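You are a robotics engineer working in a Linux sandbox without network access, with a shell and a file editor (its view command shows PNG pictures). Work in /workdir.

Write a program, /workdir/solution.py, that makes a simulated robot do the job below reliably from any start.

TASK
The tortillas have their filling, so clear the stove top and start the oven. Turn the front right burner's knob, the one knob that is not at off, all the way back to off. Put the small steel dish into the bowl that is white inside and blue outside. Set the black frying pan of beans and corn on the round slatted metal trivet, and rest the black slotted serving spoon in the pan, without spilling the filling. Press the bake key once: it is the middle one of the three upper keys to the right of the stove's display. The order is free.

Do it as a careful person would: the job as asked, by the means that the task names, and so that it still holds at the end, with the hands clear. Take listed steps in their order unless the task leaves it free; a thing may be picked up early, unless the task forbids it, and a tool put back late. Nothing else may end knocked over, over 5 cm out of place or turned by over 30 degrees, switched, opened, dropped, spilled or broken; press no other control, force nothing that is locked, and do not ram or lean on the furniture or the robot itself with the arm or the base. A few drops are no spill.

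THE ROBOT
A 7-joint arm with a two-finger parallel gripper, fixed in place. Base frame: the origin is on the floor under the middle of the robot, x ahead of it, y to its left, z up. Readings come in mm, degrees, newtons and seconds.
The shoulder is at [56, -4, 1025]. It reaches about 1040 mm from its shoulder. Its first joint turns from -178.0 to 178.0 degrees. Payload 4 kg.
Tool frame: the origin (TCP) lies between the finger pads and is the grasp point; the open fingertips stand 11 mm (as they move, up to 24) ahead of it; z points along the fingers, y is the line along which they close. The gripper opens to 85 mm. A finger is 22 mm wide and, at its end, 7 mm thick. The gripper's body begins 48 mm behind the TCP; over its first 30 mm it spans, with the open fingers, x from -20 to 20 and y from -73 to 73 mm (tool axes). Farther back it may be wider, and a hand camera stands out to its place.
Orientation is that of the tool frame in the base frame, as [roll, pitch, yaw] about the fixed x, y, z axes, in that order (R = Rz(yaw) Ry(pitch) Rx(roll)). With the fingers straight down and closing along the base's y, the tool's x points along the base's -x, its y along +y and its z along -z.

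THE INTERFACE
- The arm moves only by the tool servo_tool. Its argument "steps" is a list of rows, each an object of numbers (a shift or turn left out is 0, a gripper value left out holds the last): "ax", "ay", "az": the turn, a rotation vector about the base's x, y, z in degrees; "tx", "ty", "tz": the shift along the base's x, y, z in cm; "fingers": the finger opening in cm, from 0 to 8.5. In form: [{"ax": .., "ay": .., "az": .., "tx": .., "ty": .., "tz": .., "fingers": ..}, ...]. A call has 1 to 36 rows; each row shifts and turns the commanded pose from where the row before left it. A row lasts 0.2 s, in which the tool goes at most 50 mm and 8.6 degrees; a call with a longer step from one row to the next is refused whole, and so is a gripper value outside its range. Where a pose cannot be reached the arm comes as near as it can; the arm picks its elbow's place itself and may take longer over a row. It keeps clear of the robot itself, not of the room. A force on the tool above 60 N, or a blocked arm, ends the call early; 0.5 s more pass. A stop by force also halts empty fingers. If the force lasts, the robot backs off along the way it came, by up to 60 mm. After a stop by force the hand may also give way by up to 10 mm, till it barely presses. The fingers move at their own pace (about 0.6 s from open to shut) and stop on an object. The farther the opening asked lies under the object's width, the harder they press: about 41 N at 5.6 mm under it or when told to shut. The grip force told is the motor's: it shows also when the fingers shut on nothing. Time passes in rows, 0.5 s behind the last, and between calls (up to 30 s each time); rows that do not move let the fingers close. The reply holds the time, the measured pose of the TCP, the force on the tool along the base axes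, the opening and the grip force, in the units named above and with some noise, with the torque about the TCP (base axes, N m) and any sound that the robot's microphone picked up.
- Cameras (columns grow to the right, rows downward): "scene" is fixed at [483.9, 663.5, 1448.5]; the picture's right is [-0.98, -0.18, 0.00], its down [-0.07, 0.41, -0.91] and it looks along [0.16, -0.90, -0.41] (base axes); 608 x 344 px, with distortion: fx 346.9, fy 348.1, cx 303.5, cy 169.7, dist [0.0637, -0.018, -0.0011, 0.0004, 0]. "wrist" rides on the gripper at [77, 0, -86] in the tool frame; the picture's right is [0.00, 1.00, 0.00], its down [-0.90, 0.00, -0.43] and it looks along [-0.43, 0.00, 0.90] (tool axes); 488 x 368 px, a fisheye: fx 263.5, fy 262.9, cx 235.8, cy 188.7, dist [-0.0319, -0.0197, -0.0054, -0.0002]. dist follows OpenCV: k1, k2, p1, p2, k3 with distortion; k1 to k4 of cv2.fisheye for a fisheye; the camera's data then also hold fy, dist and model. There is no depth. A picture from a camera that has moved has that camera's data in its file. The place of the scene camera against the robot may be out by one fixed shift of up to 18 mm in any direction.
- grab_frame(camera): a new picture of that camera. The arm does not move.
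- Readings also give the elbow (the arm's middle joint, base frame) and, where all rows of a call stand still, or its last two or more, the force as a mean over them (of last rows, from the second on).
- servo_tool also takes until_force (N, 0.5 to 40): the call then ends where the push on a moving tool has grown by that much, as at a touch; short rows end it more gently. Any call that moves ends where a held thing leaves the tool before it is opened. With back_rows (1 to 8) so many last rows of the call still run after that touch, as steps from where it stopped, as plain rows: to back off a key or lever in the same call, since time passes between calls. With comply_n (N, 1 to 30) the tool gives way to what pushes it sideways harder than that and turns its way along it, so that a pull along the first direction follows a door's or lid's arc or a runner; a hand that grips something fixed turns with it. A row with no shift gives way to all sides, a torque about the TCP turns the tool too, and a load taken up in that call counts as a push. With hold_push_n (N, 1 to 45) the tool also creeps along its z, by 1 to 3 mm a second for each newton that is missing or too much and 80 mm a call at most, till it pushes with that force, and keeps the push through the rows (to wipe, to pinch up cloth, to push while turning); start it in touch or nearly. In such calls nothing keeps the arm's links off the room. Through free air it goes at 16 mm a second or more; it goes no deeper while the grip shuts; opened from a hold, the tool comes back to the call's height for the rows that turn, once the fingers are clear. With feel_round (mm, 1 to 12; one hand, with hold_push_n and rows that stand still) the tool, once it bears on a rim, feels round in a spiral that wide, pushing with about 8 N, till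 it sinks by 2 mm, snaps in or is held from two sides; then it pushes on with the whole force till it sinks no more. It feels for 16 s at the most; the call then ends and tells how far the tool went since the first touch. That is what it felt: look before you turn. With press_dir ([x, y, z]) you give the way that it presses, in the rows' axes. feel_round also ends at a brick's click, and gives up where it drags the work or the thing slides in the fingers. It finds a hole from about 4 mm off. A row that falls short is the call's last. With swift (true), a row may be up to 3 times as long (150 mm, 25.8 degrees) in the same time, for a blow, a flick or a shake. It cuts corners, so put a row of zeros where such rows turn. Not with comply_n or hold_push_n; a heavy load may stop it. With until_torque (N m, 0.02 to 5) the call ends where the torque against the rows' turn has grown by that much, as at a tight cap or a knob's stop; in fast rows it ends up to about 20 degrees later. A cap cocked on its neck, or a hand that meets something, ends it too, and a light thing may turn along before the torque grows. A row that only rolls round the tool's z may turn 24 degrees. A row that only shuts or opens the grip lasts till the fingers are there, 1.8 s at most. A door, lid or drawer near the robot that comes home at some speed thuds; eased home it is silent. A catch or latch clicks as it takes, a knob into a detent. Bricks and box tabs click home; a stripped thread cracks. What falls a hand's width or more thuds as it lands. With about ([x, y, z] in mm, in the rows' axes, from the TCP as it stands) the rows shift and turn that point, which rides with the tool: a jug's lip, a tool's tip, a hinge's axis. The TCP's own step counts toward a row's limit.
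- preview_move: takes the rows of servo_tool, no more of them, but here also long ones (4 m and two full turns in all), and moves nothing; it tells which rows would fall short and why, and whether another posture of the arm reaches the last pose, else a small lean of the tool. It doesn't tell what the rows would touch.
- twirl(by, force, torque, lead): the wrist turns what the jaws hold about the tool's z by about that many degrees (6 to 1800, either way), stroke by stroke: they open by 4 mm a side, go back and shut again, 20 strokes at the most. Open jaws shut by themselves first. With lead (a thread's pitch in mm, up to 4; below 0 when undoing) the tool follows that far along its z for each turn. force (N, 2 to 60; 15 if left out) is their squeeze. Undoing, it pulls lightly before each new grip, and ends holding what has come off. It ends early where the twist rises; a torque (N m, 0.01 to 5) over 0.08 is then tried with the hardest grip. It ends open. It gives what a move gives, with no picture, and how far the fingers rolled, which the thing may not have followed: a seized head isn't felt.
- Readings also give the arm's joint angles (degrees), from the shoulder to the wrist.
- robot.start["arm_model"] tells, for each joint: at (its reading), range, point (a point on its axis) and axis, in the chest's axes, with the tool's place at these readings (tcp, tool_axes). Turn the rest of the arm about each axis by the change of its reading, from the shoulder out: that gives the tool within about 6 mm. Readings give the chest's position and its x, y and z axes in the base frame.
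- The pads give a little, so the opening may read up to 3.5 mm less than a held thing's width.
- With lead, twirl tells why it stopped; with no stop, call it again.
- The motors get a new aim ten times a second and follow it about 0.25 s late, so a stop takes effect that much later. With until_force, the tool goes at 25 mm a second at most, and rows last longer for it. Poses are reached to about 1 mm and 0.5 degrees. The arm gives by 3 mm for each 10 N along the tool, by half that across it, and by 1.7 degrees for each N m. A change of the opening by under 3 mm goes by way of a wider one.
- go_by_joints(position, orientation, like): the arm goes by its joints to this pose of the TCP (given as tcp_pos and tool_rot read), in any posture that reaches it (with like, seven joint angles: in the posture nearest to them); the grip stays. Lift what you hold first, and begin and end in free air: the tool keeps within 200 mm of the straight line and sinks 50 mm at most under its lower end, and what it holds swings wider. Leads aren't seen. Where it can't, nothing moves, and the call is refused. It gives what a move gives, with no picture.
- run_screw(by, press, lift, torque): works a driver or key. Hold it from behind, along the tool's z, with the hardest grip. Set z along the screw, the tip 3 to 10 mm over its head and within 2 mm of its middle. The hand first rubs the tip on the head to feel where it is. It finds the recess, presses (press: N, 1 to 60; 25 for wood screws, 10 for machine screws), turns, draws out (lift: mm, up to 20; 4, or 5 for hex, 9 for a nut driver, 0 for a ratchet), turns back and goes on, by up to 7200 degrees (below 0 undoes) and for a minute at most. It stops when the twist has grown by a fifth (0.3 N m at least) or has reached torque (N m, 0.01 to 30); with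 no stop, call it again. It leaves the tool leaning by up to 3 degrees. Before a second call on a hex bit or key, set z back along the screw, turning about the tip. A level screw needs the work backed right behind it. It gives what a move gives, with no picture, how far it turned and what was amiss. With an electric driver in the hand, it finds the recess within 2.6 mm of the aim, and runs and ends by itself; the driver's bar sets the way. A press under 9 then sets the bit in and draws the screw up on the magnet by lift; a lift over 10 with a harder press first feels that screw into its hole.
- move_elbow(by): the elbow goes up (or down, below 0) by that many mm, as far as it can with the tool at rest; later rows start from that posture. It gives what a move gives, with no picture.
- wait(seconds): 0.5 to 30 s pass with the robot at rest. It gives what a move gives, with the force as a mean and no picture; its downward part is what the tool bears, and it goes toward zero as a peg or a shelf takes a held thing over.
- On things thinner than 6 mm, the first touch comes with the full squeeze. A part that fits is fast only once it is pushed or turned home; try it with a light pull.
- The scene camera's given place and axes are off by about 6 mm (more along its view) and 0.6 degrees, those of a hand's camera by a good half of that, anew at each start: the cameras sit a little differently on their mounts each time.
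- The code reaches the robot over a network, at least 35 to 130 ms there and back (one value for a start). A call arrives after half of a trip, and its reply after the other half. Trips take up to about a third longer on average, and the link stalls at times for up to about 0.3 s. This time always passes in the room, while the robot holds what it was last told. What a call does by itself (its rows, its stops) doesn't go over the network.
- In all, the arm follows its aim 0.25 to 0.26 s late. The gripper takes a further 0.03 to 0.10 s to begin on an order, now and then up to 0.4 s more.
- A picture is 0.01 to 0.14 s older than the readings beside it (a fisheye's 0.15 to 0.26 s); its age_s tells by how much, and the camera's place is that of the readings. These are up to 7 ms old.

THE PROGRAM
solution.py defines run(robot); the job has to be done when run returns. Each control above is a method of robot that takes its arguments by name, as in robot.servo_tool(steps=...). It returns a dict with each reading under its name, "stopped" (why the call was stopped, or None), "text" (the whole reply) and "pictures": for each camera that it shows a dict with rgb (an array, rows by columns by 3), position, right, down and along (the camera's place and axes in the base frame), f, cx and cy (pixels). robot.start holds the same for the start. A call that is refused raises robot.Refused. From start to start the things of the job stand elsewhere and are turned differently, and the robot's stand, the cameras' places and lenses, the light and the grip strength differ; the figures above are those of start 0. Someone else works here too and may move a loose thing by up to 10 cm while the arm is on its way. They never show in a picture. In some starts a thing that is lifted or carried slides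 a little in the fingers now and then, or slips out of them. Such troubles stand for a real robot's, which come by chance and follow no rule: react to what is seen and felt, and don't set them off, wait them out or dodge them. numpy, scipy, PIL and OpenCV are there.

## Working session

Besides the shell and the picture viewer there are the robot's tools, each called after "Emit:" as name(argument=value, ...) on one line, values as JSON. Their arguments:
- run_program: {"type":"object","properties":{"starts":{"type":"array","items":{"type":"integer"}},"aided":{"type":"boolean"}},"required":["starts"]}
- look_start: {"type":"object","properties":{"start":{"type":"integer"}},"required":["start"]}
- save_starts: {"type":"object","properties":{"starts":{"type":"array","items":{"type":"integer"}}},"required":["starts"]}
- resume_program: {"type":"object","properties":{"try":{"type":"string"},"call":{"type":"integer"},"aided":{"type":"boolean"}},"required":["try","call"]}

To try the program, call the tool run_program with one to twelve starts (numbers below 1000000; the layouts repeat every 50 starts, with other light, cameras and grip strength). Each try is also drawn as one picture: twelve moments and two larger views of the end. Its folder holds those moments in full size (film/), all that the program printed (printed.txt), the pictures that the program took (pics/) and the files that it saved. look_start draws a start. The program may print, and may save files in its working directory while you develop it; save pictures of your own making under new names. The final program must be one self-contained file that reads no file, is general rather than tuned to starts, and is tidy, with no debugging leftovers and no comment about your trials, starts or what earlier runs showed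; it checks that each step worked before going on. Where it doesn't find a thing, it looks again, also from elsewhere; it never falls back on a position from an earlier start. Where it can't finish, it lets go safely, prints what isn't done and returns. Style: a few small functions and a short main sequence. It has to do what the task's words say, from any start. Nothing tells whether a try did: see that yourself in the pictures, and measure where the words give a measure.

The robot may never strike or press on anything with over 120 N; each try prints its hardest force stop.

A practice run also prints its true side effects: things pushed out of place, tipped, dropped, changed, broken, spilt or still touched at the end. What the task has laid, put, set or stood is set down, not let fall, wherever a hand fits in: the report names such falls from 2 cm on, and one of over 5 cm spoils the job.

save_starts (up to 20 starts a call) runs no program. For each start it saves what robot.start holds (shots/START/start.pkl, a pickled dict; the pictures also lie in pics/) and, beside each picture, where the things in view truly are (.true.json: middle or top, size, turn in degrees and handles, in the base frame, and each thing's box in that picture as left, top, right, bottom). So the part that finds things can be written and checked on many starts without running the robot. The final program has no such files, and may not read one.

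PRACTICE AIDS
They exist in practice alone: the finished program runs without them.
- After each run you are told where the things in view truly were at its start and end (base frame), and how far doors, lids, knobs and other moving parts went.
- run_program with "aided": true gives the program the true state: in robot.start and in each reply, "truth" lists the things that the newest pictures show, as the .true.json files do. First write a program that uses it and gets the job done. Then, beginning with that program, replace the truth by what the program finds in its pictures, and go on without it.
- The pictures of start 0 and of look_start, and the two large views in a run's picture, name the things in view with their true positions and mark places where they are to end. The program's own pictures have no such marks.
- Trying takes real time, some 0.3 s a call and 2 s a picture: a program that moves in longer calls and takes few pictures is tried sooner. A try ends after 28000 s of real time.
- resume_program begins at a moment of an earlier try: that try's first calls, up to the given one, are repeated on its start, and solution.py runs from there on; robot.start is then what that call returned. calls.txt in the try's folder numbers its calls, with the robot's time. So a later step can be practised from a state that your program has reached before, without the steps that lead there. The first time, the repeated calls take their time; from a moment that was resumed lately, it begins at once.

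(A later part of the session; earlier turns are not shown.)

Emit:
run_program(starts=[2001,2004,2009,2012,2017,2021,2023,2026,2029,2033,2036,2038], aided=false)

```text
start 2001: the program ran to its end; ended at 452 s after 234 calls; force stops 0; side effects: none; picture: runs/049_start2001/film.png
truly, at the start (base frame, mm): front right burner knob middle [371.0, -105.0, 838.0], turned to 90.0 degrees (shut 0.0, open 180.0); small steel dish middle [803.0, 151.0, 924.0], turned -57.0 degrees; leftover bowl top [424.0, -828.0, 923.0], turned 13.0 degrees; frying pan middle [551.0, -150.0, 999.0], turned -90.0 degrees; trivet middle [389.0, -553.0, 924.0], turned 113.0 degrees; black slotted spoon middle [598.0, -653.0, 930.0], turned -89.0 degrees; bake key middle [960.0, 85.0, 1144.0], slid to -0.0 (shut 0.0, open 2.0); back right burner knob middle [371.0, -26.0, 838.0], turned to 0.0 degrees (shut 0.0, open 180.0)
truly, at the end (base frame, mm): front right burner knob middle [371.0, -105.0, 838.0], turned to 0.0 degrees (shut 0.0, open 180.0); small steel dish middle [428.0, -830.0, 935.0], turned -169.0 degrees; leftover bowl top [424.0, -827.0, 923.0], turned 12.0 degrees; frying pan middle [352.0, -631.0, 986.0], turned -114.0 degrees; black slotted spoon middle [371.0, -465.0, 980.0], turned -73.0 degrees; bake key middle [960.0, 85.0, 1144.0], slid to -0.0 (shut 0.0, open 2.0); cereal bowl middle [424.0, -827.0, 949.0], turned 12.0 degrees; open bag of shredded cheese middle [736.0, -462.0, 1010.0], turned -92.0 degrees; top drawer middle [497.0, -490.0, 778.0], slid to 0.0 (shut 0.0, open 475.0)
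truly, parts that move: front right burner knob turns from 0 (shut) to 180 (open) degrees: 90 at the start, 0 to 90 on the way, 0 at the end; bake key slides from 0 (shut) to 2 (open) mm: -0 at the start, -0 to 1.5 on the way, -0 at the end; back right burner knob turns from 0 (shut) to 180 (open) degrees: 0 at the start, 0 to 0 on the way, 0 at the end; top drawer slides from 0 (shut) to 475 (open) mm: 0 at the start, 0 to 0 on the way, 0 at the end; browning dial turns from 0 (shut) to 240 (open) degrees: 100 at the start, 100 to 100 on the way, 100 at the end; toaster lever slides from 0 (shut) to 58 (open) mm: -0 at the start, -0 to -0 on the way, -0 at the end; narrow cupboard drawer slides from 0 (shut) to 475 (open) mm: 0 at the start, 0 to 0 on the way, 0 at the end; blender power key slides from 0 (shut) to 2 (open) mm: -0 at the start, -0 to -0 on the way, -0 at the end
All done.

start 2004: the program ran to its end; ended at 415 s after 229 calls; force stops 0; side effects: none; picture: runs/049_start2004/film.png
truly, at the start (base frame, mm): front right burner knob middle [337.0, 188.0, 838.0], turned to 90.0 degrees (shut 0.0, open 180.0); small steel dish middle [448.0, 660.0, 924.0], turned 138.0 degrees; frying pan middle [496.0, 284.0, 999.0], turned -45.0 degrees; trivet middle [593.0, -78.0, 924.0], turned 26.0 degrees; black slotted spoon middle [810.0, 81.0, 930.0], turned -45.0 degrees; bake key middle [619.0, 739.0, 1144.0], slid to -0.0 (shut 0.0, open 2.0); back right burner knob middle [281.0, 244.0, 838.0], turned to 0.0 degrees (shut 0.0, open 180.0)
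truly, at the end (base frame, mm): front right burner knob middle [337.0, 188.0, 838.0], turned to 0.0 degrees (shut 0.0, open 180.0); small steel dish middle [985.0, -244.0, 935.0], turned 122.0 degrees; leftover bowl top [984.0, -243.0, 923.0], turned -87.0 degrees; frying pan middle [637.0, -156.0, 986.0], turned -59.0 degrees; black slotted spoon middle [508.0, -45.0, 980.0], turned -20.0 degrees; bake key middle [619.0, 739.0, 1144.0], slid to -0.0 (shut 0.0, open 2.0)
truly, parts that move: front right burner knob turns from 0 (shut) to 180 (open) degrees: 90 at the start, 0 to 90 on the way, 0 at the end; bake key slides from 0 (shut) to 2 (open) mm: -0 at the start, -0 to 1.5 on the way, -0 at the end; back right burner knob turns from 0 (shut) to 180 (open) degrees: 0 at the start, 0 to 0 on the way, 0 at the end; top drawer slides from 0 (shut) to 475 (open) mm: 0 at the start, 0 to 0 on the way, 0 at the end; browning dial turns from 0 (shut) to 240 (open) degrees: 100 at the start, 100 to 100 on the way, 100 at the end; toaster lever slides from 0 (shut) to 58 (open) mm: -0 at the start, -0 to -0 on the way, -0 at the end; blender power key slides from 0 (shut) to 2 (open) mm: -0 at the start, -0 to -0 on the way, -0 at the end; blender pulse key slides from 0 (shut) to 2 (open) mm: -0 at the start, -0 to -0 on the way, -0 at the end
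All done.

start 2009: the program ran to its end; ended at 447 s after 235 calls; force stops 0; side effects: none; picture: runs/049_start2009/film.png
truly, at the start (base frame, mm): front right burner knob middle [371.0, -105.0, 838.0], turned to 90.0 degrees (shut 0.0, open 180.0); small steel dish middle [858.0, 152.0, 924.0], turned 132.0 degrees; leftover bowl top [458.0, -691.0, 923.0], turned 79.0 degrees; frying pan middle [551.0, -150.0, 999.0], turned -90.0 degrees; trivet middle [434.0, -484.0, 924.0], turned -177.0 degrees; black slotted spoon middle [630.0, -515.0, 930.0], turned -90.0 degrees; bake key middle [960.0, 85.0, 1144.0], slid to -0.0 (shut 0.0, open 2.0); front tortilla middle [539.0, 348.0, 951.0]
truly, at the end (base frame, mm): front right burner knob middle [371.0, -105.0, 838.0], turned to -0.0 degrees (shut 0.0, open 180.0); small steel dish middle [459.0, -693.0, 935.0], turned 10.0 degrees; leftover bowl top [458.0, -691.0, 923.0], turned 79.0 degrees; frying pan middle [396.0, -548.0, 986.0], turned -114.0 degrees; black slotted spoon middle [416.0, -380.0, 980.0], turned -75.0 degrees; bake key middle [960.0, 85.0, 1144.0], slid to -0.0 (shut 0.0, open 2.0); cereal bowl middle [458.0, -691.0, 949.0], turned 79.0 degrees; open bag of shredded cheese middle [736.0, -462.0, 1010.0], turned -92.0 degrees
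truly, parts that move: front right burner knob turns from 0 (shut) to 180 (open) degrees: 90 at the start, 0 to 90 on the way, -0 at the end; bake key slides from 0 (shut) to 2 (open) mm: -0 at the start, -0 to 1.5 on the way, -0 at the end; back right burner knob turns from 0 (shut) to 180 (open) degrees: 0 at the start, 0 to 0 on the way, 0 at the end; top drawer slides from 0 (shut) to 475 (open) mm: 0 at the start, 0 to 0 on the way, 0 at the end; browning dial turns from 0 (shut) to 240 (open) degrees: 100 at the start, 100 to 100 on the way, 100 at the end; toaster lever slides from 0 (shut) to 58 (open) mm: -0 at the start, -0 to -0 on the way, -0 at the end; blender power key slides from 0 (shut) to 2 (open) mm: -0 at the start, -0 to -0 on the way, -0 at the end; blender pulse key slides from 0 (shut) to 2 (open) mm: -0 at the start, -0 to -0 on the way, -0 at the end
All done.

start 2012: the program ran to its end; ended at 427 s after 234 calls; force stops 0; side effects: none; picture: runs/049_start2012/film.png
truly, at the start (base frame, mm): front right burner knob middle [321.0, -155.0, 838.0], turned to 90.0 degrees (shut 0.0, open 180.0); small steel dish middle [727.0, 110.0, 924.0], turned -87.0 degrees; leftover bowl top [410.0, -791.0, 923.0], turned 115.0 degrees; frying pan middle [501.0, -200.0, 999.0], turned -90.0 degrees; trivet middle [363.0, -434.0, 924.0], turned -52.0 degrees; black slotted spoon middle [580.0, -565.0, 930.0], turned -90.0 degrees; front tortilla middle [489.0, 298.0, 951.0]
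truly, at the end (base frame, mm): front right burner knob middle [321.0, -155.0, 838.0], turned to -0.0 degrees (shut 0.0, open 180.0); small steel dish middle [410.0, -794.0, 935.0], turned -128.0 degrees; leftover bowl top [410.0, -791.0, 923.0], turned 115.0 degrees; frying pan middle [334.0, -517.0, 986.0], turned -109.0 degrees; black slotted spoon middle [334.0, -349.0, 980.0], turned -69.0 degrees; open bag of shredded cheese middle [686.0, -512.0, 1010.0], turned -92.0 degrees
truly, parts that move: front right burner knob turns from 0 (shut) to 180 (open) degrees: 90 at the start, 0 to 90 on the way, -0 at the end; back right burner knob turns from 0 (shut) to 180 (open) degrees: 0 at the start, 0 to 0 on the way, 0 at the end; bake key slides from 0 (shut) to 2 (open) mm: -0 at the start, -0 to 1.5 on the way, -0 at the end; top drawer slides from 0 (shut) to 475 (open) mm: 0 at the start, 0 to 0 on the way, 0 at the end; browning dial turns from 0 (shut) to 240 (open) degrees: 100 at the start, 100 to 100 on the way, 100 at the end; toaster lever slides from 0 (shut) to 58 (open) mm: -0 at the start, -0 to -0 on the way, -0 at the end; blender power key slides from 0 (shut) to 2 (open) mm: -0 at the start, -0 to -0 on the way, -0 at the end; blender pulse key slides from 0 (shut) to 2 (open) mm: -0 at the start, -0 to -0 on the way, -0 at the end
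All done.

start 2017: the program ran to its end; ended at 428 s after 229 calls; force stops 0; side effects: none; picture: runs/049_start2017/film.png
truly, at the start (base frame, mm): front right burner knob middle [321.0, -155.0, 838.0], turned to 90.0 degrees (shut 0.0, open 180.0); small steel dish middle [765.0, 102.0, 924.0], turned -98.0 degrees; frying pan middle [501.0, -200.0, 999.0], turned -90.0 degrees; trivet middle [322.0, -532.0, 924.0], turned 140.0 degrees; black slotted spoon middle [532.0, -678.0, 930.0], turned -87.0 degrees; front tortilla middle [489.0, 298.0, 951.0]; baking sheet middle [582.0, 306.0, 959.0], turned -90.0 degrees
truly, at the end (base frame, mm): front right burner knob middle [321.0, -155.0, 838.0], turned to -0.0 degrees (shut 0.0, open 180.0); small steel dish middle [334.0, -854.0, 935.0], turned 129.0 degrees; leftover bowl top [329.0, -851.0, 923.0], turned 3.0 degrees; frying pan middle [286.0, -613.0, 986.0], turned -114.0 degrees; black slotted spoon middle [302.0, -446.0, 980.0], turned -76.0 degrees
truly, parts that move: front right burner knob turns from 0 (shut) to 180 (open) degrees: 90 at the start, -0 to 90 on the way, -0 at the end; back right burner knob turns from 0 (shut) to 180 (open) degrees: 0 at the start, 0 to 0 on the way, 0 at the end; bake key slides from 0 (shut) to 2 (open) mm: -0 at the start, -0 to 1.5 on the way, -0 at the end; top drawer slides from 0 (shut) to 475 (open) mm: 0 at the start, 0 to 0 on the way, 0 at the end; browning dial turns from 0 (shut) to 240 (open) degrees: 100 at the start, 100 to 100 on the way, 100 at the end; toaster lever slides from 0 (shut) to 58 (open) mm: -0 at the start, -0 to -0 on the way, -0 at the end; blender power key slides from 0 (shut) to 2 (open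) mm: -0 at the start, -0 to -0 on the way, -0 at the end; blender pulse key slides from 0 (shut) to 2 (open) mm: -0 at the start, -0 to -0 on the way, -0 at the end
All done.

start 2021: the program ran to its end; ended at 423 s after 226 calls; force stops 0; side effects: none; picture: runs/049_start2021/film.png
truly, at the start (base frame, mm): front right burner knob middle [336.0, 188.0, 838.0], turned to 90.0 degrees (shut 0.0, open 180.0); small steel dish middle [490.0, 698.0, 924.0], turned -93.0 degrees; leftover bowl top [948.0, -364.0, 923.0], turned -24.0 degrees; frying pan middle [495.0, 284.0, 999.0], turned -45.0 degrees; trivet middle [631.0, -73.0, 924.0], turned 78.0 degrees; black slotted spoon middle [810.0, 82.0, 930.0], turned -45.0 degrees; bake key middle [618.0, 740.0, 1144.0], slid to -0.0 (shut 0.0, open 2.0)
truly, at the end (base frame, mm): front right burner knob middle [336.0, 188.0, 838.0], turned to 0.0 degrees (shut 0.0, open 180.0); small steel dish middle [949.0, -365.0, 935.0], turned 141.0 degrees; leftover bowl top [948.0, -364.0, 923.0], turned -24.0 degrees; frying pan middle [668.0, -154.0, 986.0], turned -64.0 degrees; black slotted spoon middle [547.0, -30.0, 980.0], turned -24.0 degrees; open bag of shredded cheese middle [847.0, 194.0, 1010.0], turned -47.0 degrees
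truly, parts that move: front right burner knob turns from 0 (shut) to 180 (open) degrees: 90 at the start, -0 to 90 on the way, 0 at the end; bake key slides from 0 (shut) to 2 (open) mm: -0 at the start, -0 to 1.5 on the way, -0 at the end; back right burner knob turns from 0 (shut) to 180 (open) degrees: 0 at the start, 0 to 0 on the way, 0 at the end; top drawer slides from 0 (shut) to 475 (open) mm: 0 at the start, 0 to 0 on the way, 0 at the end; browning dial turns from 0 (shut) to 240 (open) degrees: 100 at the start, 100 to 100 on the way, 100 at the end; toaster lever slides from 0 (shut) to 58 (open) mm: -0 at the start, -0 to -0 on the way, -0 at the end; blender power key slides from 0 (shut) to 2 (open) mm: -0 at the start, -0 to -0 on the way, -0 at the end; blender pulse key slides from 0 (shut) to 2 (open) mm: -0 at the start, -0 to -0 on the way, -0 at the end
All done.

start 2023: the program ran to its end; ended at 529 s after 271 calls; force stops 0; side effects: none; picture: runs/049_start2023/film.png
truly, at the start (base frame, mm): front right burner knob middle [400.0, -54.0, 838.0], turned to 90.0 degrees (shut 0.0, open 180.0); small steel dish middle [928.0, -225.0, 924.0], turned -2.0 degrees; frying pan middle [496.0, -213.0, 999.0], turned -135.0 degrees; trivet middle [144.0, -359.0, 924.0], turned 84.0 degrees; black slotted spoon middle [294.0, -527.0, 930.0], turned -135.0 degrees; bake key middle [952.0, -336.0, 1144.0], slid to -0.0 (shut 0.0, open 2.0); back right burner knob middle [456.0, 2.0, 838.0], turned to 0.0 degrees (shut 0.0, open 180.0); right grate middle [649.0, -220.0, 927.0], turned -135.0 degrees; purple knitted towel middle [389.0, 1.0, 695.0]
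truly, at the end (base frame, mm): front right burner knob middle [400.0, -54.0, 838.0], turned to -0.0 degrees (shut 0.0, open 180.0); small steel dish middle [39.0, -740.0, 935.0], turned -99.0 degrees; leftover bowl top [37.0, -740.0, 923.0], turned -1.0 degrees; frying pan middle [100.0, -435.0, 986.0], turned -119.0 degrees; black slotted spoon middle [133.0, -268.0, 980.0], turned -80.0 degrees; bake key middle [952.0, -336.0, 1144.0], slid to -0.0 (shut 0.0, open 2.0); open bag of shredded cheese middle [406.0, -564.0, 1010.0], turned -137.0 degrees
truly, parts that move: front right burner knob turns from 0 (shut) to 180 (open) degrees: 90 at the start, -0 to 90 on the way, -0 at the end; bake key slides from 0 (shut) to 2 (open) mm: -0 at the start, -0 to 1.5 on the way, -0 at the end; back right burner knob turns from 0 (shut) to 180 (open) degrees: 0 at the start, 0 to 0 on the way, 0 at the end; top drawer slides from 0 (shut) to 475 (open) mm: 0 at the start, 0 to 0 on the way, 0 at the end; browning dial turns from 0 (shut) to 240 (open) degrees: 100 at the start, 100 to 100 on the way, 100 at the end; toaster lever slides from 0 (shut) to 58 (open) mm: -0 at the start, -0 to -0 on the way, -0 at the end; blender power key slides from 0 (shut) to 2 (open) mm: -0 at the start, -0 to -0 on the way, -0 at the end; blender pulse key slides from 0 (shut) to 2 (open) mm: -0 at the start, -0 to -0 on the way, -0 at the end
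All done.

start 2026: the program ran to its end; ended at 410 s after 224 calls; force stops 0; side effects: none; picture: runs/049_start2026/film.png
truly, at the start (base frame, mm): front right burner knob middle [371.0, -155.0, 838.0], turned to 90.0 degrees (shut 0.0, open 180.0); small steel dish middle [781.0, 104.0, 924.0], turned -89.0 degrees; leftover bowl top [419.0, -695.0, 923.0], turned -173.0 degrees; frying pan middle [551.0, -200.0, 999.0], turned -90.0 degrees; trivet middle [461.0, -448.0, 924.0], turned 83.0 degrees; black slotted spoon middle [630.0, -565.0, 930.0], turned -90.0 degrees; front tortilla middle [539.0, 298.0, 951.0]
truly, at the end (base frame, mm): front right burner knob middle [371.0, -155.0, 838.0], turned to 0.0 degrees (shut 0.0, open 180.0); small steel dish middle [421.0, -701.0, 935.0], turned -123.0 degrees; leftover bowl top [420.0, -695.0, 923.0], turned -173.0 degrees; frying pan middle [411.0, -520.0, 986.0], turned -124.0 degrees; black slotted spoon middle [456.0, -354.0, 980.0], turned -84.0 degrees; open bag of shredded cheese middle [736.0, -512.0, 1010.0], turned -92.0 degrees; cereal bowl middle [420.0, -695.0, 949.0], turned -173.0 degrees; front right burner cap middle [545.0, -97.0, 930.0], turned -90.0 degrees
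truly, parts that move: front right burner knob turns from 0 (shut) to 180 (open) degrees: 90 at the start, 0 to 90 on the way, 0 at the end; back right burner knob turns from 0 (shut) to 180 (open) degrees: 0 at the start, 0 to 0 on the way, 0 at the end; browning dial turns from 0 (shut) to 240 (open) degrees: 100 at the start, 100 to 100 on the way, 100 at the end; toaster lever slides from 0 (shut) to 58 (open) mm: -0 at the start, -0 to -0 on the way, -0 at the end; blender power key slides from 0 (shut) to 2 (open) mm: -0 at the start, -0 to -0 on the way, -0 at the end; blender pulse key slides from 0 (shut) to 2 (open) mm: -0 at the start, -0 to -0 on the way, -0 at the end; bake key slides from 0 (shut) to 2 (open) mm: -0 at the start, -0 to 1.5 on the way, -0 at the end; back left burner knob turns from 0 (shut) to 180 (open) degrees: 0 at the start, 0 to 0 on the way, 0 at the end
All done.

start 2029: the program ran to its end; ended at 439 s after 230 calls; force stops 0; side effects: none; picture: runs/049_start2029/film.png
truly, at the start (base frame, mm): front right burner knob middle [371.0, -105.0, 838.0], turned to 90.0 degrees (shut 0.0, open 180.0); small steel dish middle [761.0, 148.0, 924.0], turned 26.0 degrees; leftover bowl top [417.0, -828.0, 923.0], turned 20.0 degrees; frying pan middle [551.0, -150.0, 999.0], turned -90.0 degrees; trivet middle [368.0, -597.0, 924.0], turned -89.0 degrees; black slotted spoon middle [630.0, -515.0, 930.0], turned -90.0 degrees; right grate middle [664.0, -47.0, 927.0], turned -90.0 degrees; front tortilla middle [539.0, 348.0, 951.0]; back right burner knob middle [371.0, -26.0, 838.0], turned to 0.0 degrees (shut 0.0, open 180.0); baking sheet middle [632.0, 356.0, 959.0], turned -90.0 degrees;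 back right burner cap middle [782.0, -47.0, 930.0], turned -90.0 degrees; left grate middle [664.0, 347.0, 927.0], turned -90.0 degrees; back tortilla middle [734.0, 342.0, 952.0]; back left burner knob middle [371.0, 326.0, 838.0], turned to 0.0 degrees (shut 0.0, open 180.0)
truly, at the end (base frame, mm): small steel dish middle [418.0, -835.0, 935.0], turned -3.0 degrees; leftover bowl top [418.0, -828.0, 923.0], turned 20.0 degrees; frying pan middle [325.0, -675.0, 986.0], turned -119.0 degrees; black slotted spoon middle [361.0, -506.0, 980.0], turned -79.0 degrees; cereal bowl middle [418.0, -828.0, 949.0], turned 20.0 degrees; open bag of shredded cheese middle [736.0, -462.0, 1010.0], turned -92.0 degrees
truly, parts that move: front right burner knob turns from 0 (shut) to 180 (open) degrees: 90 at the start, -0 to 90 on the way, 0 at the end; back right burner knob turns from 0 (shut) to 180 (open) degrees: 0 at the start, 0 to 0 on the way, 0 at the end; back left burner knob turns from 0 (shut) to 180 (open) degrees: 0 at the start, 0 to 0 on the way, 0 at the end; browning dial turns from 0 (shut) to 240 (open) degrees: 100 at the start, 100 to 100 on the way, 100 at the end; toaster lever slides from 0 (shut) to 58 (open) mm: -0 at the start, -0 to -0 on the way, -0 at the end; blender power key slides from 0 (shut) to 2 (open) mm: -0 at the start, -0 to -0 on the way, -0 at the end; blender pulse key slides from 0 (shut) to 2 (open) mm: -0 at the start, -0 to -0 on the way, -0 at the end; bake key slides from 0 (shut) to 2 (open) mm: -0 at the start, -0 to 1.5 on the way, -0 at the end
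All done.

start 2033: the program ran to its end; ended at 440 s after 238 calls; force stops 0; side effects: none; picture: runs/049_start2033/film.png
truly, at the start (base frame, mm): front right burner knob middle [321.0, -155.0, 838.0], turned to 90.0 degrees (shut 0.0, open 180.0); small steel dish middle [771.0, 107.0, 924.0], turned -80.0 degrees; leftover bowl top [380.0, -673.0, 923.0], turned -114.0 degrees; frying pan middle [501.0, -200.0, 999.0], turned -90.0 degrees; trivet middle [301.0, -386.0, 924.0], turned 30.0 degrees; black slotted spoon middle [580.0, -565.0, 930.0], turned -90.0 degrees; front tortilla middle [489.0, 298.0, 951.0]; baking sheet middle [582.0, 306.0, 959.0], turned -90.0 degrees
truly, at the end (base frame, mm): front right burner knob middle [321.0, -155.0, 838.0], turned to -0.0 degrees (shut 0.0, open 180.0); small steel dish middle [384.0, -676.0, 935.0], turned 156.0 degrees; leftover bowl top [380.0, -673.0, 923.0], turned -114.0 degrees; frying pan middle [279.0, -473.0, 986.0], turned -104.0 degrees; black slotted spoon middle [269.0, -306.0, 980.0], turned -65.0 degrees; front right burner cap middle [495.0, -97.0, 930.0], turned -90.0 degrees
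truly, parts that move: front right burner knob turns from 0 (shut) to 180 (open) degrees: 90 at the start, -0 to 90 on the way, -0 at the end; back right burner knob turns from 0 (shut) to 180 (open) degrees: 0 at the start, 0 to 0 on the way, 0 at the end; bake key slides from 0 (shut) to 2 (open) mm: -0 at the start, -0 to 1.5 on the way, -0 at the end; top drawer slides from 0 (shut) to 475 (open) mm: 0 at the start, 0 to 0 on the way, 0 at the end; browning dial turns from 0 (shut) to 240 (open) degrees: 100 at the start, 100 to 100 on the way, 100 at the end; toaster lever slides from 0 (shut) to 58 (open) mm: -0 at the start, -0 to -0 on the way, -0 at the end; blender power key slides from 0 (shut) to 2 (open) mm: -0 at the start, -0 to -0 on the way, -0 at the end; blender pulse key slides from 0 (shut) to 2 (open) mm: -0 at the start, -0 to -0 on the way, -0 at the end
All done.

start 2036: the program ran to its end; ended at 470 s after 246 calls; force stops 0; side effects: none; picture: runs/049_start2036/film.png
truly, at the start (base frame, mm): front right burner knob middle [371.0, -155.0, 838.0], turned to 90.0 degrees (shut 0.0, open 180.0); small steel dish middle [768.0, 100.0, 924.0], turned 62.0 degrees; leftover bowl top [371.0, -730.0, 923.0], turned 112.0 degrees; frying pan middle [551.0, -200.0, 999.0], turned -90.0 degrees; trivet middle [401.0, -431.0, 924.0], turned -45.0 degrees; black slotted spoon middle [630.0, -565.0, 930.0], turned -90.0 degrees; front tortilla middle [539.0, 298.0, 951.0]
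truly, at the end (base frame, mm): front right burner knob middle [371.0, -155.0, 838.0], turned to -0.0 degrees (shut 0.0, open 180.0); small steel dish middle [368.0, -731.0, 935.0], turned 25.0 degrees; leftover bowl top [371.0, -730.0, 923.0], turned 112.0 degrees; frying pan middle [373.0, -517.0, 986.0], turned -109.0 degrees; black slotted spoon middle [378.0, -347.0, 980.0], turned -71.0 degrees
truly, parts that move: front right burner knob turns from 0 (shut) to 180 (open) degrees: 90 at the start, 0 to 90 on the way, -0 at the end; back right burner knob turns from 0 (shut) to 180 (open) degrees: 0 at the start, 0 to 0 on the way, 0 at the end; top drawer slides from 0 (shut) to 475 (open) mm: 0 at the start, 0 to 0 on the way, 0 at the end; browning dial turns from 0 (shut) to 240 (open) degrees: 100 at the start, 100 to 100 on the way, 100 at the end; toaster lever slides from 0 (shut) to 58 (open) mm: -0 at the start, -0 to -0 on the way, -0 at the end; blender power key slides from 0 (shut) to 2 (open) mm: -0 at the start, -0 to -0 on the way, -0 at the end; blender pulse key slides from 0 (shut) to 2 (open) mm: -0 at the start, -0 to -0 on the way, -0 at the end; second drawer slides from 0 (shut) to 475 (open) mm: 0 at the start, 0 to 0 on the way, 0 at the end
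spoon_into_pan: a move was stopped: stopped in row 8: the held thing left the tool; the commanded pose is now the measured one
All done.

start 2038: the program ran to its end; ended at 440 s after 231 calls; force stops 0; side effects: none; picture: runs/049_start2038/film.png
truly, at the start (base frame, mm): front right burner knob middle [337.0, 188.0, 838.0], turned to 90.0 degrees (shut 0.0, open 180.0); small steel dish middle [523.0, 723.0, 924.0], turned -115.0 degrees; frying pan middle [496.0, 284.0, 999.0], turned -45.0 degrees; trivet middle [577.0, -37.0, 924.0], turned -124.0 degrees; black slotted spoon middle [810.0, 81.0, 930.0], turned -45.0 degrees; bake key middle [619.0, 739.0, 1144.0], slid to -0.0 (shut 0.0, open 2.0)
truly, at the end (base frame, mm): front right burner knob middle [337.0, 188.0, 838.0], turned to -0.0 degrees (shut 0.0, open 180.0); small steel dish middle [939.0, -404.0, 935.0], turned 127.0 degrees; frying pan middle [623.0, -113.0, 986.0], turned -59.0 degrees; black slotted spoon middle [496.0, -1.0, 980.0], turned -20.0 degrees; bake key middle [619.0, 739.0, 1144.0], slid to -0.0 (shut 0.0, open 2.0)
truly, parts that move: front right burner knob turns from 0 (shut) to 180 (open) degrees: 90 at the start, -0 to 90 on the way, -0 at the end; bake key slides from 0 (shut) to 2 (open) mm: -0 at the start, -0 to 1.5 on the way, -0 at the end; back right burner knob turns from 0 (shut) to 180 (open) degrees: 0 at the start, 0 to 0 on the way, 0 at the end; top drawer slides from 0 (shut) to 475 (open) mm: 0 at the start, 0 to 0 on the way, 0 at the end; browning dial turns from 0 (shut) to 240 (open) degrees: 100 at the start, 100 to 100 on the way, 100 at the end; toaster lever slides from 0 (shut) to 58 (open) mm: -0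 at the start, -0 to -0 on the way, -0 at the end; blender power key slides from 0 (shut) to 2 (open) mm: -0 at the start, -0 to -0 on the way, -0 at the end; blender pulse key slides from 0 (shut) to 2 (open) mm: -0 at the start, -0 to -0 on the way, -0 at the end
All done.
```

View /workdir/runs/049_start2036/film.png

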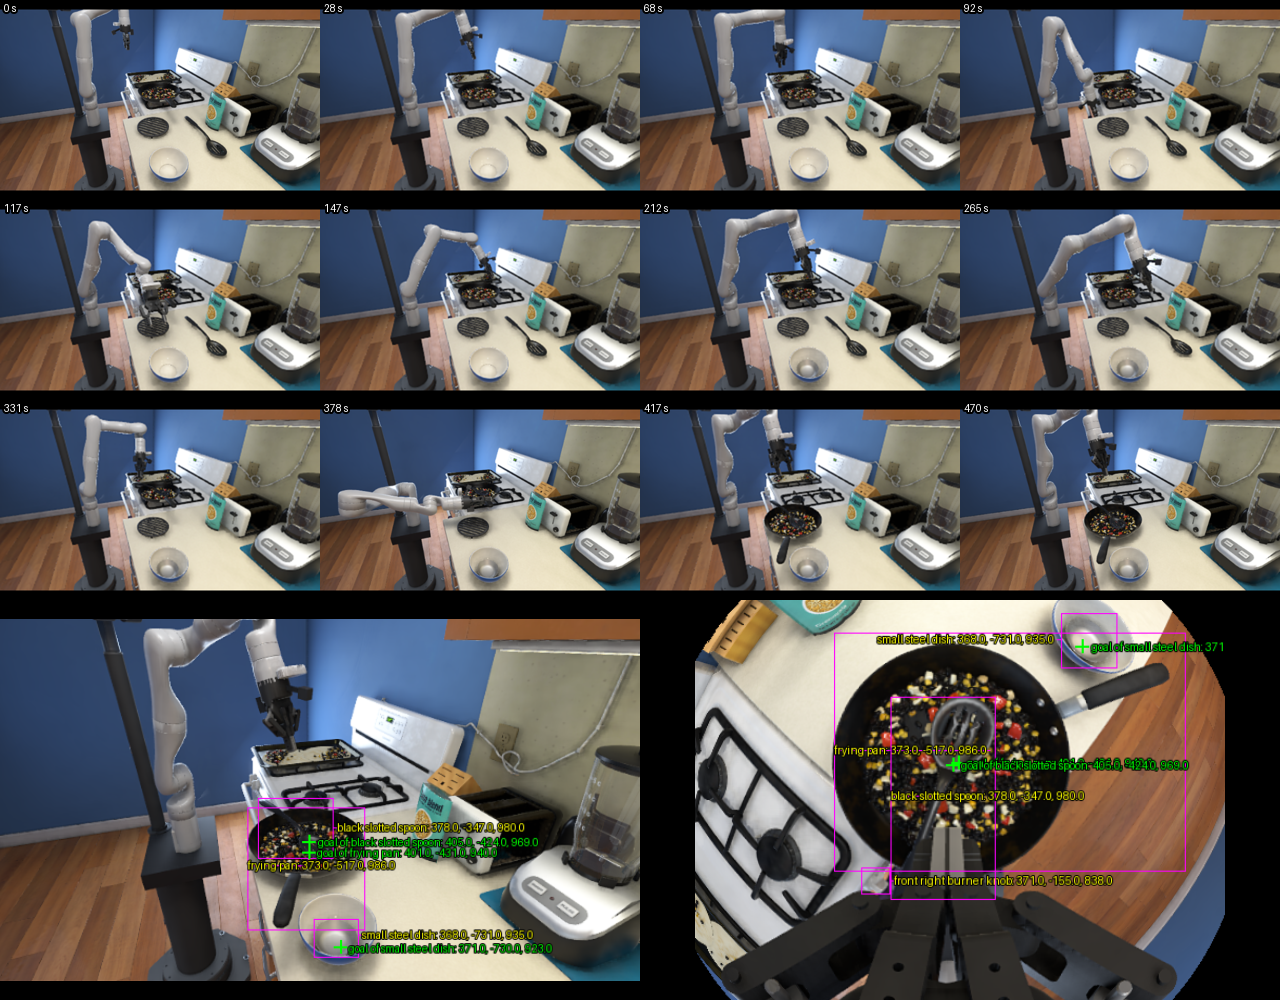

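```bash
cd /workdir && python3 rep.py 049 -s; grep -n "left the tool" -B6 -A8 runs/049_start2036/log.txt | cut -c1-230
```

```text
049s2036 TROUBLE a move was stopped: stopped in row 8: the held thing left the tool; the commanded pose is now the measured one call 133 move:410<pick:919<p
spot_stove ok 12 of 12 [58.  61.  63.5 66.9]
spot_pan ok 134 of 134 [39.  54.  77.5 84. ]
measure_stove ok 12 of 12 [58.  59.2 73.5 80. ]
spot_bowl ok 60 of 60 [41.  48.8 68.5 77. ]
shows_dish 24 of 36
spot_dish ok 33 of 39 [40.  48.6 76.  94.2]
spot_spoon ok 38 of 38 [52. 72. 84. 89.]
spot_shifted ok 25 of 25 [40.  46.  73.  85.6]
shows_spoon 24 of 24
spot_trivet ok 25 of 25 [55. 72. 82. 85.]
watch_trivet ok 33 of 96 [23.  30.  43.5 72.5]
spot_key ok 12 of 12 [73.  78.2 88.5 91.9]
154-128 servo t241 [ 256.9 -320.7 1040.7] e F [0.  0.7 0.3] M [-0.01, -0.02, -0.02] w 39.9 0.0 q [-26  50   1  44  37  71 -72]   servo:389<move:404<pick:910<pick_spoon:1096<spoon_into_pan:1116
155-129 servo t244 [ 256.6 -360.7  992.4] e F [-0.8 -0.3 -0.2] M [0.01, 0.03, -0.02] w 39.9 0.2 q [-28  54   2  43  37  66 -71]   servo:389<move:404<pick:911<pick_spoon:1096<spoon_into_pan:1116
156-130 PIC 26 wrist  view:440<picture:433<sighting:784<check_unmoved:830<pick:913<pick_spoon:1096<spoon_into_pan:1116
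157-#S spot_spoon pic 26 0.73 ok 256.7 -527.0 930.0 -89.8 
158-131 servo t249 [ 257.2 -393.3  954.7] e F [-0.6 -0.6  0. ] M [0.0, 0.01, 0.0] w 39.9 0.0 q [-31  59   2  41  36  63 -70]   servo:389<move:404<pinch:888<pick:914<pick_spoon:1096<spoon_into_pan:1116
159-132 servo t250 [ 257.3 -393.   956. ] e F [ 0.2 -0.  -0.1] M [-0.01, -0.01, -0.01] w 16.5 23.2 q [-31  58   2  41  36  63 -70]   servo:389<grip:421<pinch:893<pick:914<pick_spoon:1096<spoon_into_pan:1116
160:133 servo t252 [ 256.4 -392.5 1037.3] e F [ 0.3 -0.1  0.5] M [0.07, -0.0, 0.0] w 0.0 18.2 q [-31  57   1  29  34  74 -62] stopped in row 8: the held thing left the tool; the commanded pose is   servo:389<move:404<pick:919<pick
161:## TROUBLE a move was stopped: stopped in row 8: the held thing left the tool; the commanded pose is now the measured one call 133 move:410<pick:919<pick_spoon:1096<spoon_into_pan:1116
162-134 go_by t255 [ 162.8 -246.4 1158.7] e F [-0.4 -0.4  0. ] M [-0.01, -0.04, 0.0] w 0.0 18.7 q [-27  42   0  30  28 102 -56]   go_by_joints:374<travel:367<begin:384<face:779<find:799<spoon_is_in_pan:1103<spoon_into_pan:1114
163-135 go_by t258 [ 108.5  -42.3 1250.3] e F [-0.8 -0.2  0. ] M [-0.01, -0.04, -0.03] w 0.0 18.6 q [-19  21  -1  44  12 110 -26]   go_by_joints:374<travel:367<begin:384<face:779<find:799<spoon_is_in_pan:1103<spoon_into_pan:1114
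164-136 go_by t260 [ 132.7   63.4 1250.5] e F [0.  0.4 0.1] M [0.02, 0.02, -0.02] w 0.0 18.7 q [-14   9  -3  61   0  92   0]   go_by_joints:374<travel:367<begin:384<face:779<find:799<spoon_is_in_pan:1103<spoon_into_pan:1114
165-137 PIC 27 wrist  view:440<picture:433<sighting:784<find:800<spoon_is_in_pan:1103<spoon_into_pan:1114
166-#S spot_pan pic 27 0.82 ok 179.0 53.9 946.0 -95.8 
167-138 go_by t265 [ 196.  -350.1 1172.6] e F [-0.5 -0.5  1.1] M [0.01, -0.02, -0.01] w 0.0 18.7 q [-45  42   0  28   0  83   1]   go_by_joints:374<travel:367<begin:384<face:779<find:799<spoon_into_pan:1116
168-139 PIC 28 wrist  view:440<picture:433<sighting:784<find:800<spoon_into_pan:1116
169-#S spot_spoon pic 28 0.86 ok 283.3 -530.9 930.0 -83.1 
```

```bash
cd /workdir && ./build.sh final && cp solution.py solution_final_v3.py && wc solution.py && awk 'length>120' solution.py | wc -l && python3 - <<'EOF'
import ast,re
s=open('/workdir/solution.py').read()
t=ast.parse(s)
names=set()
for n in ast.walk(t):
    if isinstance(n,(ast.FunctionDef,ast.ClassDef)): names.add(n.name)
for n in t.body:
    if isinstance(n,ast.Assign):
        for x in ast.walk(n):
            if isinstance(x,ast.Name) and isinstance(x.ctx,ast.Store): names.add(x.id)
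    if isinstance(n,(ast.Import,ast.ImportFrom)):
        for a in n.names: names.add(a.asname or a.name)
print('unused',[n for n in names if len(re.findall(r'\b'+n+r'\b',s))<2])
print([l for l in s.split('\n') if re.search(r'open\(|truth|pickle|print\(|np\.load|imread|imwrite|sleep',l)])
EOF
cat src/b_vision.py
```

```text
 1351  8022 63260 solution.py
0
unused ['run']
['            print(f"{step.__name__}: {trouble}")', '    print("Not done: " + ", ".join(step.__name__ for step in left) if left else "All done.")']
# ---------------------------------------------------------------- seeing

class View:
    """A picture with its camera, placed in the working frame."""

    def __init__(self, data, frame):
        self.data = data
        self.position = apply(frame, data["position"])
        self.axes = np.array([data["right"], data["down"], data["along"]]) @ frame[:3, :3].T
        red, green, blue = np.log(cv2.GaussianBlur(data["rgb"].astype(np.float32), (0, 0), 0.7) + 12).transpose(2, 0, 1)
        self.white = np.minimum(np.minimum(red, green), blue)
        self.light = np.maximum(np.maximum(red, green), blue)
        self.blue = blue - np.maximum(red, green)
        self.hidden = np.zeros(red.shape, np.uint8)

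    def project(self, points):
        """The columns and rows of points; NaN beyond the rim of the lens."""
        x, y, z = np.moveaxis(((points - self.position) @ self.axes.T).astype(np.float32), -1, 0)
        off_axis = np.hypot(x, y) + 1e-6
        angle, k = np.arctan2(off_axis, z), self.data["dist"]
        if self.data["model"] == "fisheye":
            radius = angle * np.polyval([k[3], k[2], k[1], k[0], 1], angle ** 2)
        else:
            radius = np.tan(angle) * np.polyval([k[4], k[1], k[0], 1], np.tan(angle) ** 2)
        scale = np.where(angle < 1.03, radius / off_axis, np.nan)
        return self.data["cx"] + self.data["f"] * x * scale, self.data["cy"] + self.data["fy"] * y * scale

    def sample(self, image, points):
        """An image's values where the points appear; NaN where they are out of sight."""
        columns, rows = np.nan_to_num(self.project(points), nan=-9)
        return map_coordinates(np.where(self.hidden, np.nan, image), [rows, columns], order=1, cval=np.nan)

    def hide(self, points):
        """Leave out the part of the picture that a thing with these points covers."""
        pixels = np.transpose(self.project(points))
        pixels = pixels[np.isfinite(pixels[:, 0])].round().astype(np.int32)
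        if len(pixels) > 2:
            cv2.fillConvexPoly(self.hidden, cv2.convexHull(pixels), 1)


def edge(corners, normal, spacing):
    """Points along a line, each with the direction in which the picture brightens."""
    lines = [np.linspace(a, b, int(np.linalg.norm(np.subtract(b, a)) / spacing) + 2)
             for a, b in zip(corners, corners[1:])]
    return np.array([[point, normal] for point in np.vstack(lines)], float)


def rim(radius, z, count):
    """The edge of a dark disc."""
    return np.stack([ring(radius, z, count), ring(1, 0, count)], 1)


def mirrored(edges):
    return np.vstack([edges, edges * [1, -1, 1]])


def outline(profile, spacing):
    """The edge of a dark thing that lies along x, from its (x, half width, z) profile."""
    return mirrored(np.vstack([edge([a, b], unit(np.cross(Z, np.subtract(b, a))), spacing)[1:]
                               for a, b in zip(profile, profile[1:])]))


def stripe(middle, along, across, count):
    """Both edges of a dark line, from half its length and half its width."""
    return np.array([[point + side, unit(side)] for point in np.linspace(middle - along, middle + along, count)
                     for side in (across, -across)])


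def placed(places, points):
    """A model's points for each of several places (x, y, z, azimuth)."""
    ahead, left = heading(places[:, None, 3]), heading(places[:, None, 3] + 90)
    return places[:, None, :3] + points[:, :1] * ahead + points[:, 1:2] * left + points[:, 2:] * Z


def grid(centre, spans, steps):
    counts = np.round(np.divide(spans, np.maximum(steps, 1e-9)))
    ranges = [middle + step * np.arange(-count, count + 1) for middle, step, count in zip(centre, steps, counts)]
    return np.stack(np.meshgrid(*ranges), -1).reshape(-1, len(ranges))


class Pattern:
    """The edges by which a thing is known: they show as a rise of about contrast within gap to each side."""

    def __init__(self, edges, gap, contrast, channel="white", either_way=False):
        self.edges, self.gap, self.contrast = np.vstack(edges), gap, contrast
        self.channel, self.either_way = channel, either_way

    def clarity(self, view, places, gap=0.0):
        """How clearly the edges show at each place, up to 1. Those out of sight count as half missing."""
        image, scores = getattr(view, self.channel), []
        points, across = self.edges[:, 0], max(gap, self.gap) * self.edges[:, 1]
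        for some in np.array_split(places, len(places) // 4000 + 1):
            rise = view.sample(image, placed(some, points + across)) - view.sample(image, placed(some, points - across))
            rise = np.tanh((np.abs(rise) if self.either_way else rise) / self.contrast)
            scores.append(2 * np.nansum(rise, 1) / (len(points) + np.isfinite(rise).sum(1)))
        return np.concatenate(scores)

    def fit(self, view, places, steps):
        """Refine the best few of the places, from the given steps down. Gives the best place and its clarity."""
        steps, found = np.array(steps, float), [(np.zeros(4), -1.0)]
        coarse = max(*steps[:3], self.gap)
        scores = self.clarity(view, places, coarse)
        for _ in range(min(4, len(places))):
            place = places[scores.argmax()]
            scores[np.all(np.abs(places - place) <= 3 * steps, axis=1)] = -1
            for part in 0.5 ** np.arange(1, 4 + np.log2(coarse / self.gap)):
                nearby = grid(place, 2 * part * steps, part * steps)
                rated = self.clarity(view, nearby, part * coarse)
                place = nearby[rated.argmax()]
            found.append((place, rated.max()))
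        return max(found, key=lambda choice: choice[1])


# ---------------------------------------------------------------- what the things look like

KNOB = np.array([0.0, 0.0, 838.0])           # where the knob's bar rises from its disc
KNOB_UP, KNOB_OUT = unit([0.13, 0, 0.99]), unit([-0.99, 0, 0.13])
KEY = np.array([588.0, 190.0, 1144.0])
KEY_AXIS = unit([0.98, 0, -0.21])
KEY_UP = np.cross(KEY_AXIS, Y)

# Vessels are (radius, height) profiles, handles are rows of balls (x, y, z, radius).
DISH_R, DISH_H = 42.0, 23.0
DISH = [(0, 0), (26, 0), (35, 10), (DISH_R, DISH_H)]
BOWL_R, BOWL_H = 72.0, 67.0
BOWL = [(0, 8), (27, 8), (44, 19), (57, 34), (66, 51), (BOWL_R, BOWL_H)]
TRIVET_R, TRIVET_H = 90.0, 18.0
TRIVET_Z = COUNTER_Z + TRIVET_H
PAN_R, PAN_H = 156.0, 49.5
PAN = [(0, 15), (115, 15), (140, 25), (PAN_R, PAN_H)]
HANDLE = np.array([[168, 0, 50, 10], [183, 0, 62, 10], [208, 0, 74, 12], [233, 0, 81, 13], [258, 0, 87, 14],
                   [283, 0, 92, 15], [308, 0, 96, 16], [328, 0, 98, 16], [345, 0, 99, 14]], float)
SPOON = np.array([[-155, 0, -7, 12], [-130, 0, -3, 13], [-105, 0, 0, 13], [-70, 0, 6, 12], [-40, 0, 10, 8],
                  [-10, 0, 13, 7], [20, 0, 14, 7], [50, 0, 12, 7], [85, 0, -2, 14], [120, -25, -3, 16],
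                  [120, 25, -3, 16], [155, 0, -3, 17]], float)
SPOON_HEAD_X, SPOON_AXIS_Z = 117.0, 15.0
BURNER = np.array([180.0, 53.0, GRATE_Z])

STOVE = Pattern([edge([[-122, -135, 910], [-122, -800, 910]], X, 25),           # the counter's front
                 edge([[-115, -129, 908], [500, -129, 908]], -Y, 30),           # its end at the stove
                 edge([[60, 299, 959], [470, 299, 959]], -Y, 30),               # the baking sheet
                 edge([[13, 350, 968], [13, 570, 968]], -X, 25),
                 edge([[330, -58, 924], [490, -58, 924]], -Y, 30),              # the right grate
                 edge([[330, 170, 935], [490, 170, 935]], Y, 30)], 2.5, 0.5)
STOVE_WITH_PAN = Pattern([STOVE.edges[::2], rim(PAN_R, PAN_H, 24) + [BURNER, 0 * Z]], 5, 0.5)
DISPLAY = Pattern([edge([middle - half, middle + half], normal, 3) for middle, half, normal in (    # from the bake key
    (67.5 * Y + 15 * KEY_UP, 26 * Y, KEY_UP), (67.5 * Y - 11 * KEY_UP, 26 * Y, -KEY_UP),
    (39 * Y + 2 * KEY_UP, 11 * KEY_UP, -Y), (96 * Y + 2 * KEY_UP, 11 * KEY_UP, Y))], 1, 0.8)
POINTER = stripe(23 * KNOB_OUT + 11.5 * KNOB_UP, 5.5 * KNOB_UP, 1.2 * Y, 12)
BAR = stripe(20 * KNOB_OUT - 15 * KNOB_UP, 7 * KNOB_UP, 6.3 * Y, 10) * [[1], [-1]]
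KNOB_PANEL = Pattern([POINTER + [77.2 * Y, 0 * Y],                              # the next knob and two seams
                      stripe(-13 * KNOB_OUT + 41 * KNOB_UP, 16 * Y, 1.4 * KNOB_UP, 9),
                      stripe(-13 * KNOB_OUT - 30.5 * KNOB_UP - 48 * Y, 12 * Y, 2.5 * KNOB_UP, 7)], 1.2, 0.2)
DISH_DISC = Pattern([rim(DISH_R, DISH_H, 48)], 3, 0.15)
DISH_RIM = Pattern([rim(DISH_R, DISH_H, 72)], 1.5, 0.15, either_way=True)
BOWL_OUTSIDE = Pattern([np.roll(rim(BOWL_R + 1, BOWL_H, 72), 16, 0)[:33]], 1.5, 0.15, "blue")
TRIVET_RIM = Pattern([rim(TRIVET_R, TRIVET_H - 6, 48)], 2, 0.5)
PAN_RIM = Pattern([rim(PAN_R, PAN_H - 2.5, 48)], 4, 0.8)
PAN_GRIP = Pattern([outline([[200, 13, 67], [258, 14.5, 84], [310, 16, 94], [345, 15, 95], [357, 5, 95]], 8)], 4, 0.8)
WHOLE_PAN = Pattern([rim(PAN_R, PAN_H - 2.5, 72), PAN_GRIP.edges], 2, 0.8)
GRIP_FROM_SIDE = Pattern([edge([[195, 0, 77], [210, 0, 84], [240, 0, 93], [280, 0, 100], [320, 0, 104]], Z, 10),
                          edge([[195, 0, 59], [230, 0, 69], [270, 0, 76], [320, 0, 82]], -Z, 10),
                          edge([[193, 0, 62], [193, 0, 72]], -X, 1)], 2.5, 0.4, "light")
SPOON_HEAD = Pattern([rim(42, 1, 24)], 8, 0.5)
SPOON_OUTLINE = np.array([                                                      # from the middle of its head
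    [-292, 3, -11], [-285, 11, -11], [-250, 13, -8], [-215, 12.5, -4], [-175, 10, 2], [-162, 6.5, 5], [-75, 6, 9],
    [-54, 9, 3], [-35, 26, 1], [-15, 36.5, 1], [8, 40, 1], [30, 35, 1], [45, 22, 2], [53, 2, 2]])
WHOLE_SPOONS = {roll: Pattern([apply(turn(X, roll), outline(SPOON_OUTLINE, 15))], 2, 0.5)
                for roll in (0, 180, 159, -159)}                                # face up, or on its back
SPOON_TAIL = Pattern([outline(SPOON_OUTLINE[:4] + 250 * X, 6)], 3, 0.3)


def fingertips(opening):
    """The outline of the finger pads as the wrist camera sees them, in the tool frame."""
    half, tip = opening / 2, tip_reach(opening) - 1
    return Pattern([mirrored(edge([[7.7, half, tip], [-13.3, half, tip], [-13.3, half, tip - 30]], -Y, 2.5)),
                    mirrored(edge([[8.7, half + 1, tip], [8.7, half + 5.5, tip]], unit([1, 0, 1]), 0.6)),
                    mirrored(edge([[8.7, half + 6.5, tip - 1], [8.7, half + 6.5, tip - 5]], Y, 2))], 0.5, 0.5)


# ---------------------------------------------------------------- spotting things in a picture

def worktop(near, reach, step, radius=0.0):
    """Places on the stove top and the counter that have room for a thing of that radius."""
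    places = grid([*near[:2], 0, 0], [reach, reach, 0, 0], [step, step, 0, 0])
    x, y = places[:, :2].T
    places[:, 2] = np.where(y > -122, STOVE_Z, COUNTER_Z)
    free = (np.hypot(x - near[0], y - near[1]) < reach) & (x > np.where(y > -122, 12, -122)) & (y < 620)
    for box in FURNITURE[(FURNITURE[:, 4] < 950) & (FURNITURE[:, 5] > 950 - 10 * (radius > 0))]:
        free &= (x < box[0] - radius) | (x > box[1] + radius) | (y < box[2] - radius) | (y > box[3] + radius)
    return places[free]


def turned(places, step):
    return (places[:, None] + np.outer(np.arange(-180, 180, step), [0, 0, 0, 1])).reshape(-1, 4)


def pose_if_clear(place, score, least):
    return standing(place[:3], place[3]) if score > least else None


def light_inside(view, places, radius, z):
    """Those places where nothing within the ring is much darker than what is round it."""
    inside = view.sample(view.white, placed(places, np.vstack([ring(part * radius, z, 8) for part in (0.3, 0.6, 0.8)])))
    outside = view.sample(view.white, placed(places, ring(1.4 * radius, z, 12)))
    dark = inside < np.sort(np.nan_to_num(outside), 1)[:, -4:-3] - 1
    return places[(dark.sum(1) < 2) & (np.isfinite(inside).sum(1) > 10)]


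def spot_stove(view):
    """From anywhere before it; only roughly."""
    steps = [20, 20, 0, 3]
    return pose_if_clear(*STOVE_WITH_PAN.fit(view, grid([400, 0, 0, 0], [300, 450, 0, 90], steps), steps), 0.4)


def measure_stove(view):
    steps = [5, 5, 0, 1]
    return pose_if_clear(*STOVE.fit(view, grid([0, 0, 0, 0], [40, 40, 0, 6], steps), steps), 0.45)


def measure_fingers(view, opening):
    """How far the fingertips seem to be from their place in the tool frame, and how clearly they show."""
    steps = [2, 2, 2, 0]
    place, score = fingertips(opening).fit(view, grid([0, 0, 0, 0], [12, 12, 12, 0], steps), steps)
    return np.append(place[:3], score)


def spot_dish(view, near, reach):
    places = light_inside(view, worktop(near, reach, 5, 25), DISH_R, DISH_H)
    place, score = DISH_DISC.fit(view, places, [5, 5, 0, 0])
    steps = [1, 1, 0, 0]
    return pose_if_clear(DISH_RIM.fit(view, grid(place, [9, 9, 0, 0], steps), steps)[0], score, 0.5)


def spot_bowl(view, near, reach):
    """Goes by the blue outside under the near half of its rim."""
    places = light_inside(view, worktop(near, reach, 4, 50), BOWL_R, BOWL_H)
    places[:, 3] = azimuth_of((view.position - places[:, :3]).T)
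    return pose_if_clear(*BOWL_OUTSIDE.fit(view, places, [4, 4, 0, 0]), 0.4)


def spot_trivet(view, near, reach):
    return pose_if_clear(*TRIVET_RIM.fit(view, worktop(near, reach, 6, 60), [6, 6, 0, 0]), 0.5)


def spot_spoon(view, near, reach):
    places, steps = worktop(near, reach + 120, 6, 10) + [0, 0, SPOON_AXIS_Z, 0], [6, 6, 0, 2]
    heads = places[np.argsort(-SPOON_HEAD.clarity(view, places))[:150]]
    rough = grid(WHOLE_SPOONS[0].fit(view, turned(heads, 2), steps)[0], [30, 30, 0, 4], steps)
    fits = {roll: pattern.fit(view, rough, steps) for roll, pattern in WHOLE_SPOONS.items()}
    roll = max(fits, key=lambda roll: fits[roll][1] + 0.03 * (roll == 0))
    pose = pose_if_clear(*fits[roll], 0.5)
    return None if pose is None else pose @ shift(-SPOON_HEAD_X * X) @ turn(X, roll)


def spot_pan(view, near, reach):
    places = worktop(near, reach, 10)
    places[:, 2] = np.where(places[:, 1] > -70, GRATE_Z, TRIVET_Z)
    place, _ = PAN_RIM.fit(view, places, [10, 10, 0, 0])
    place, grip = PAN_GRIP.fit(view, turned(place[None], 1), [0, 0, 0, 1])
    place, score = WHOLE_PAN.fit(view, place[None], [3, 3, 6, 1])
    place[2] = min(GRATE_Z, TRIVET_Z, COUNTER_Z, key=lambda level: abs(level - place[2]))
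    return pose_if_clear(place, min(score, grip), 0.35)


def spot_shifted(view, pose, pattern, least):
    """Where a thing is now that had that pose, from a close view of a part of it."""
    steps = [4, 4, 0, 0]
    places = grid([*pose[:3, 3], azimuth_of(pose[:3, 0])], [100, 100, 0, 0], steps)
    return pose_if_clear(*pattern.fit(view, places, steps), least)


def watch_trivet(view, trivet):
    """Where a distant camera sees the trivet."""
    pixel, steps = np.linalg.norm(view.position - trivet[:3, 3]) / view.data["f"], [8, 8, 0, 0]
    places = grid([*trivet[:3, 3], 0], [140, 140, 0, 0], steps)
    return pose_if_clear(*Pattern([TRIVET_RIM.edges], pixel, 0.5).fit(view, places, steps), 0.55)


def spot_key(view):
    steps = [3, 3, 0, 0]
    return pose_if_clear(*DISPLAY.fit(view, grid([*KEY, 0], [25, 25, 0, 0], steps), steps), 0.6)


def best_turn(view, edges, places, angles):
    """At which of the angles and places the edges on the knob show best, and how clearly."""
    scores = np.array([Pattern([apply(turn(KNOB_OUT, angle), edges)], 1.2, 0.4).clarity(view, places)
                       for angle in angles])
    angle, place = np.unravel_index(scores.argmax(), scores.shape)
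    return angles[angle], places[place], scores.max()


def spot_knob(view):
    """The knob's place and how far it is turned from off, or None."""
    steps = [1, 1, 0, 0]
    place, panel = KNOB_PANEL.fit(view, grid([*KNOB, 0], [14, 14, 0, 0], steps), steps)
    angle, place, score = best_turn(view, POINTER, place[None], np.arange(-10, 190))
    if angle < 45:
        places = grid(place, [0, 2.4, 0, 0], [0, 0.3, 0, 0])
        angle, place, score = best_turn(view, np.vstack([POINTER, BAR]), places, angle + np.arange(-15, 15, 0.5))
    return (place[:3], angle) if min(panel, score) > 0.2 else None


def shows_dish(view, bowl):
    """Whether a grey ring lies in the white bowl."""
    wall, floor = (view.sample(view.white, bowl[:3, 3] + ring(radius, z)) for radius, z in ((64, 50), (36, 28)))
    return np.nanmedian(wall) - np.nanpercentile(floor, 30) > 0.18


def shows_spoon(view, spoon):
    """Whether the end of the spoon's handle is about where that pose has it."""
    steps = [6, 6, 0, 3]
    places = grid([*apply(spoon, SPOON[1, 0] * X), azimuth_of(spoon[:3, 0])], [48, 48, 0, 18], steps)
    return SPOON_TAIL.fit(view, places, steps)[1] > 0.6
```

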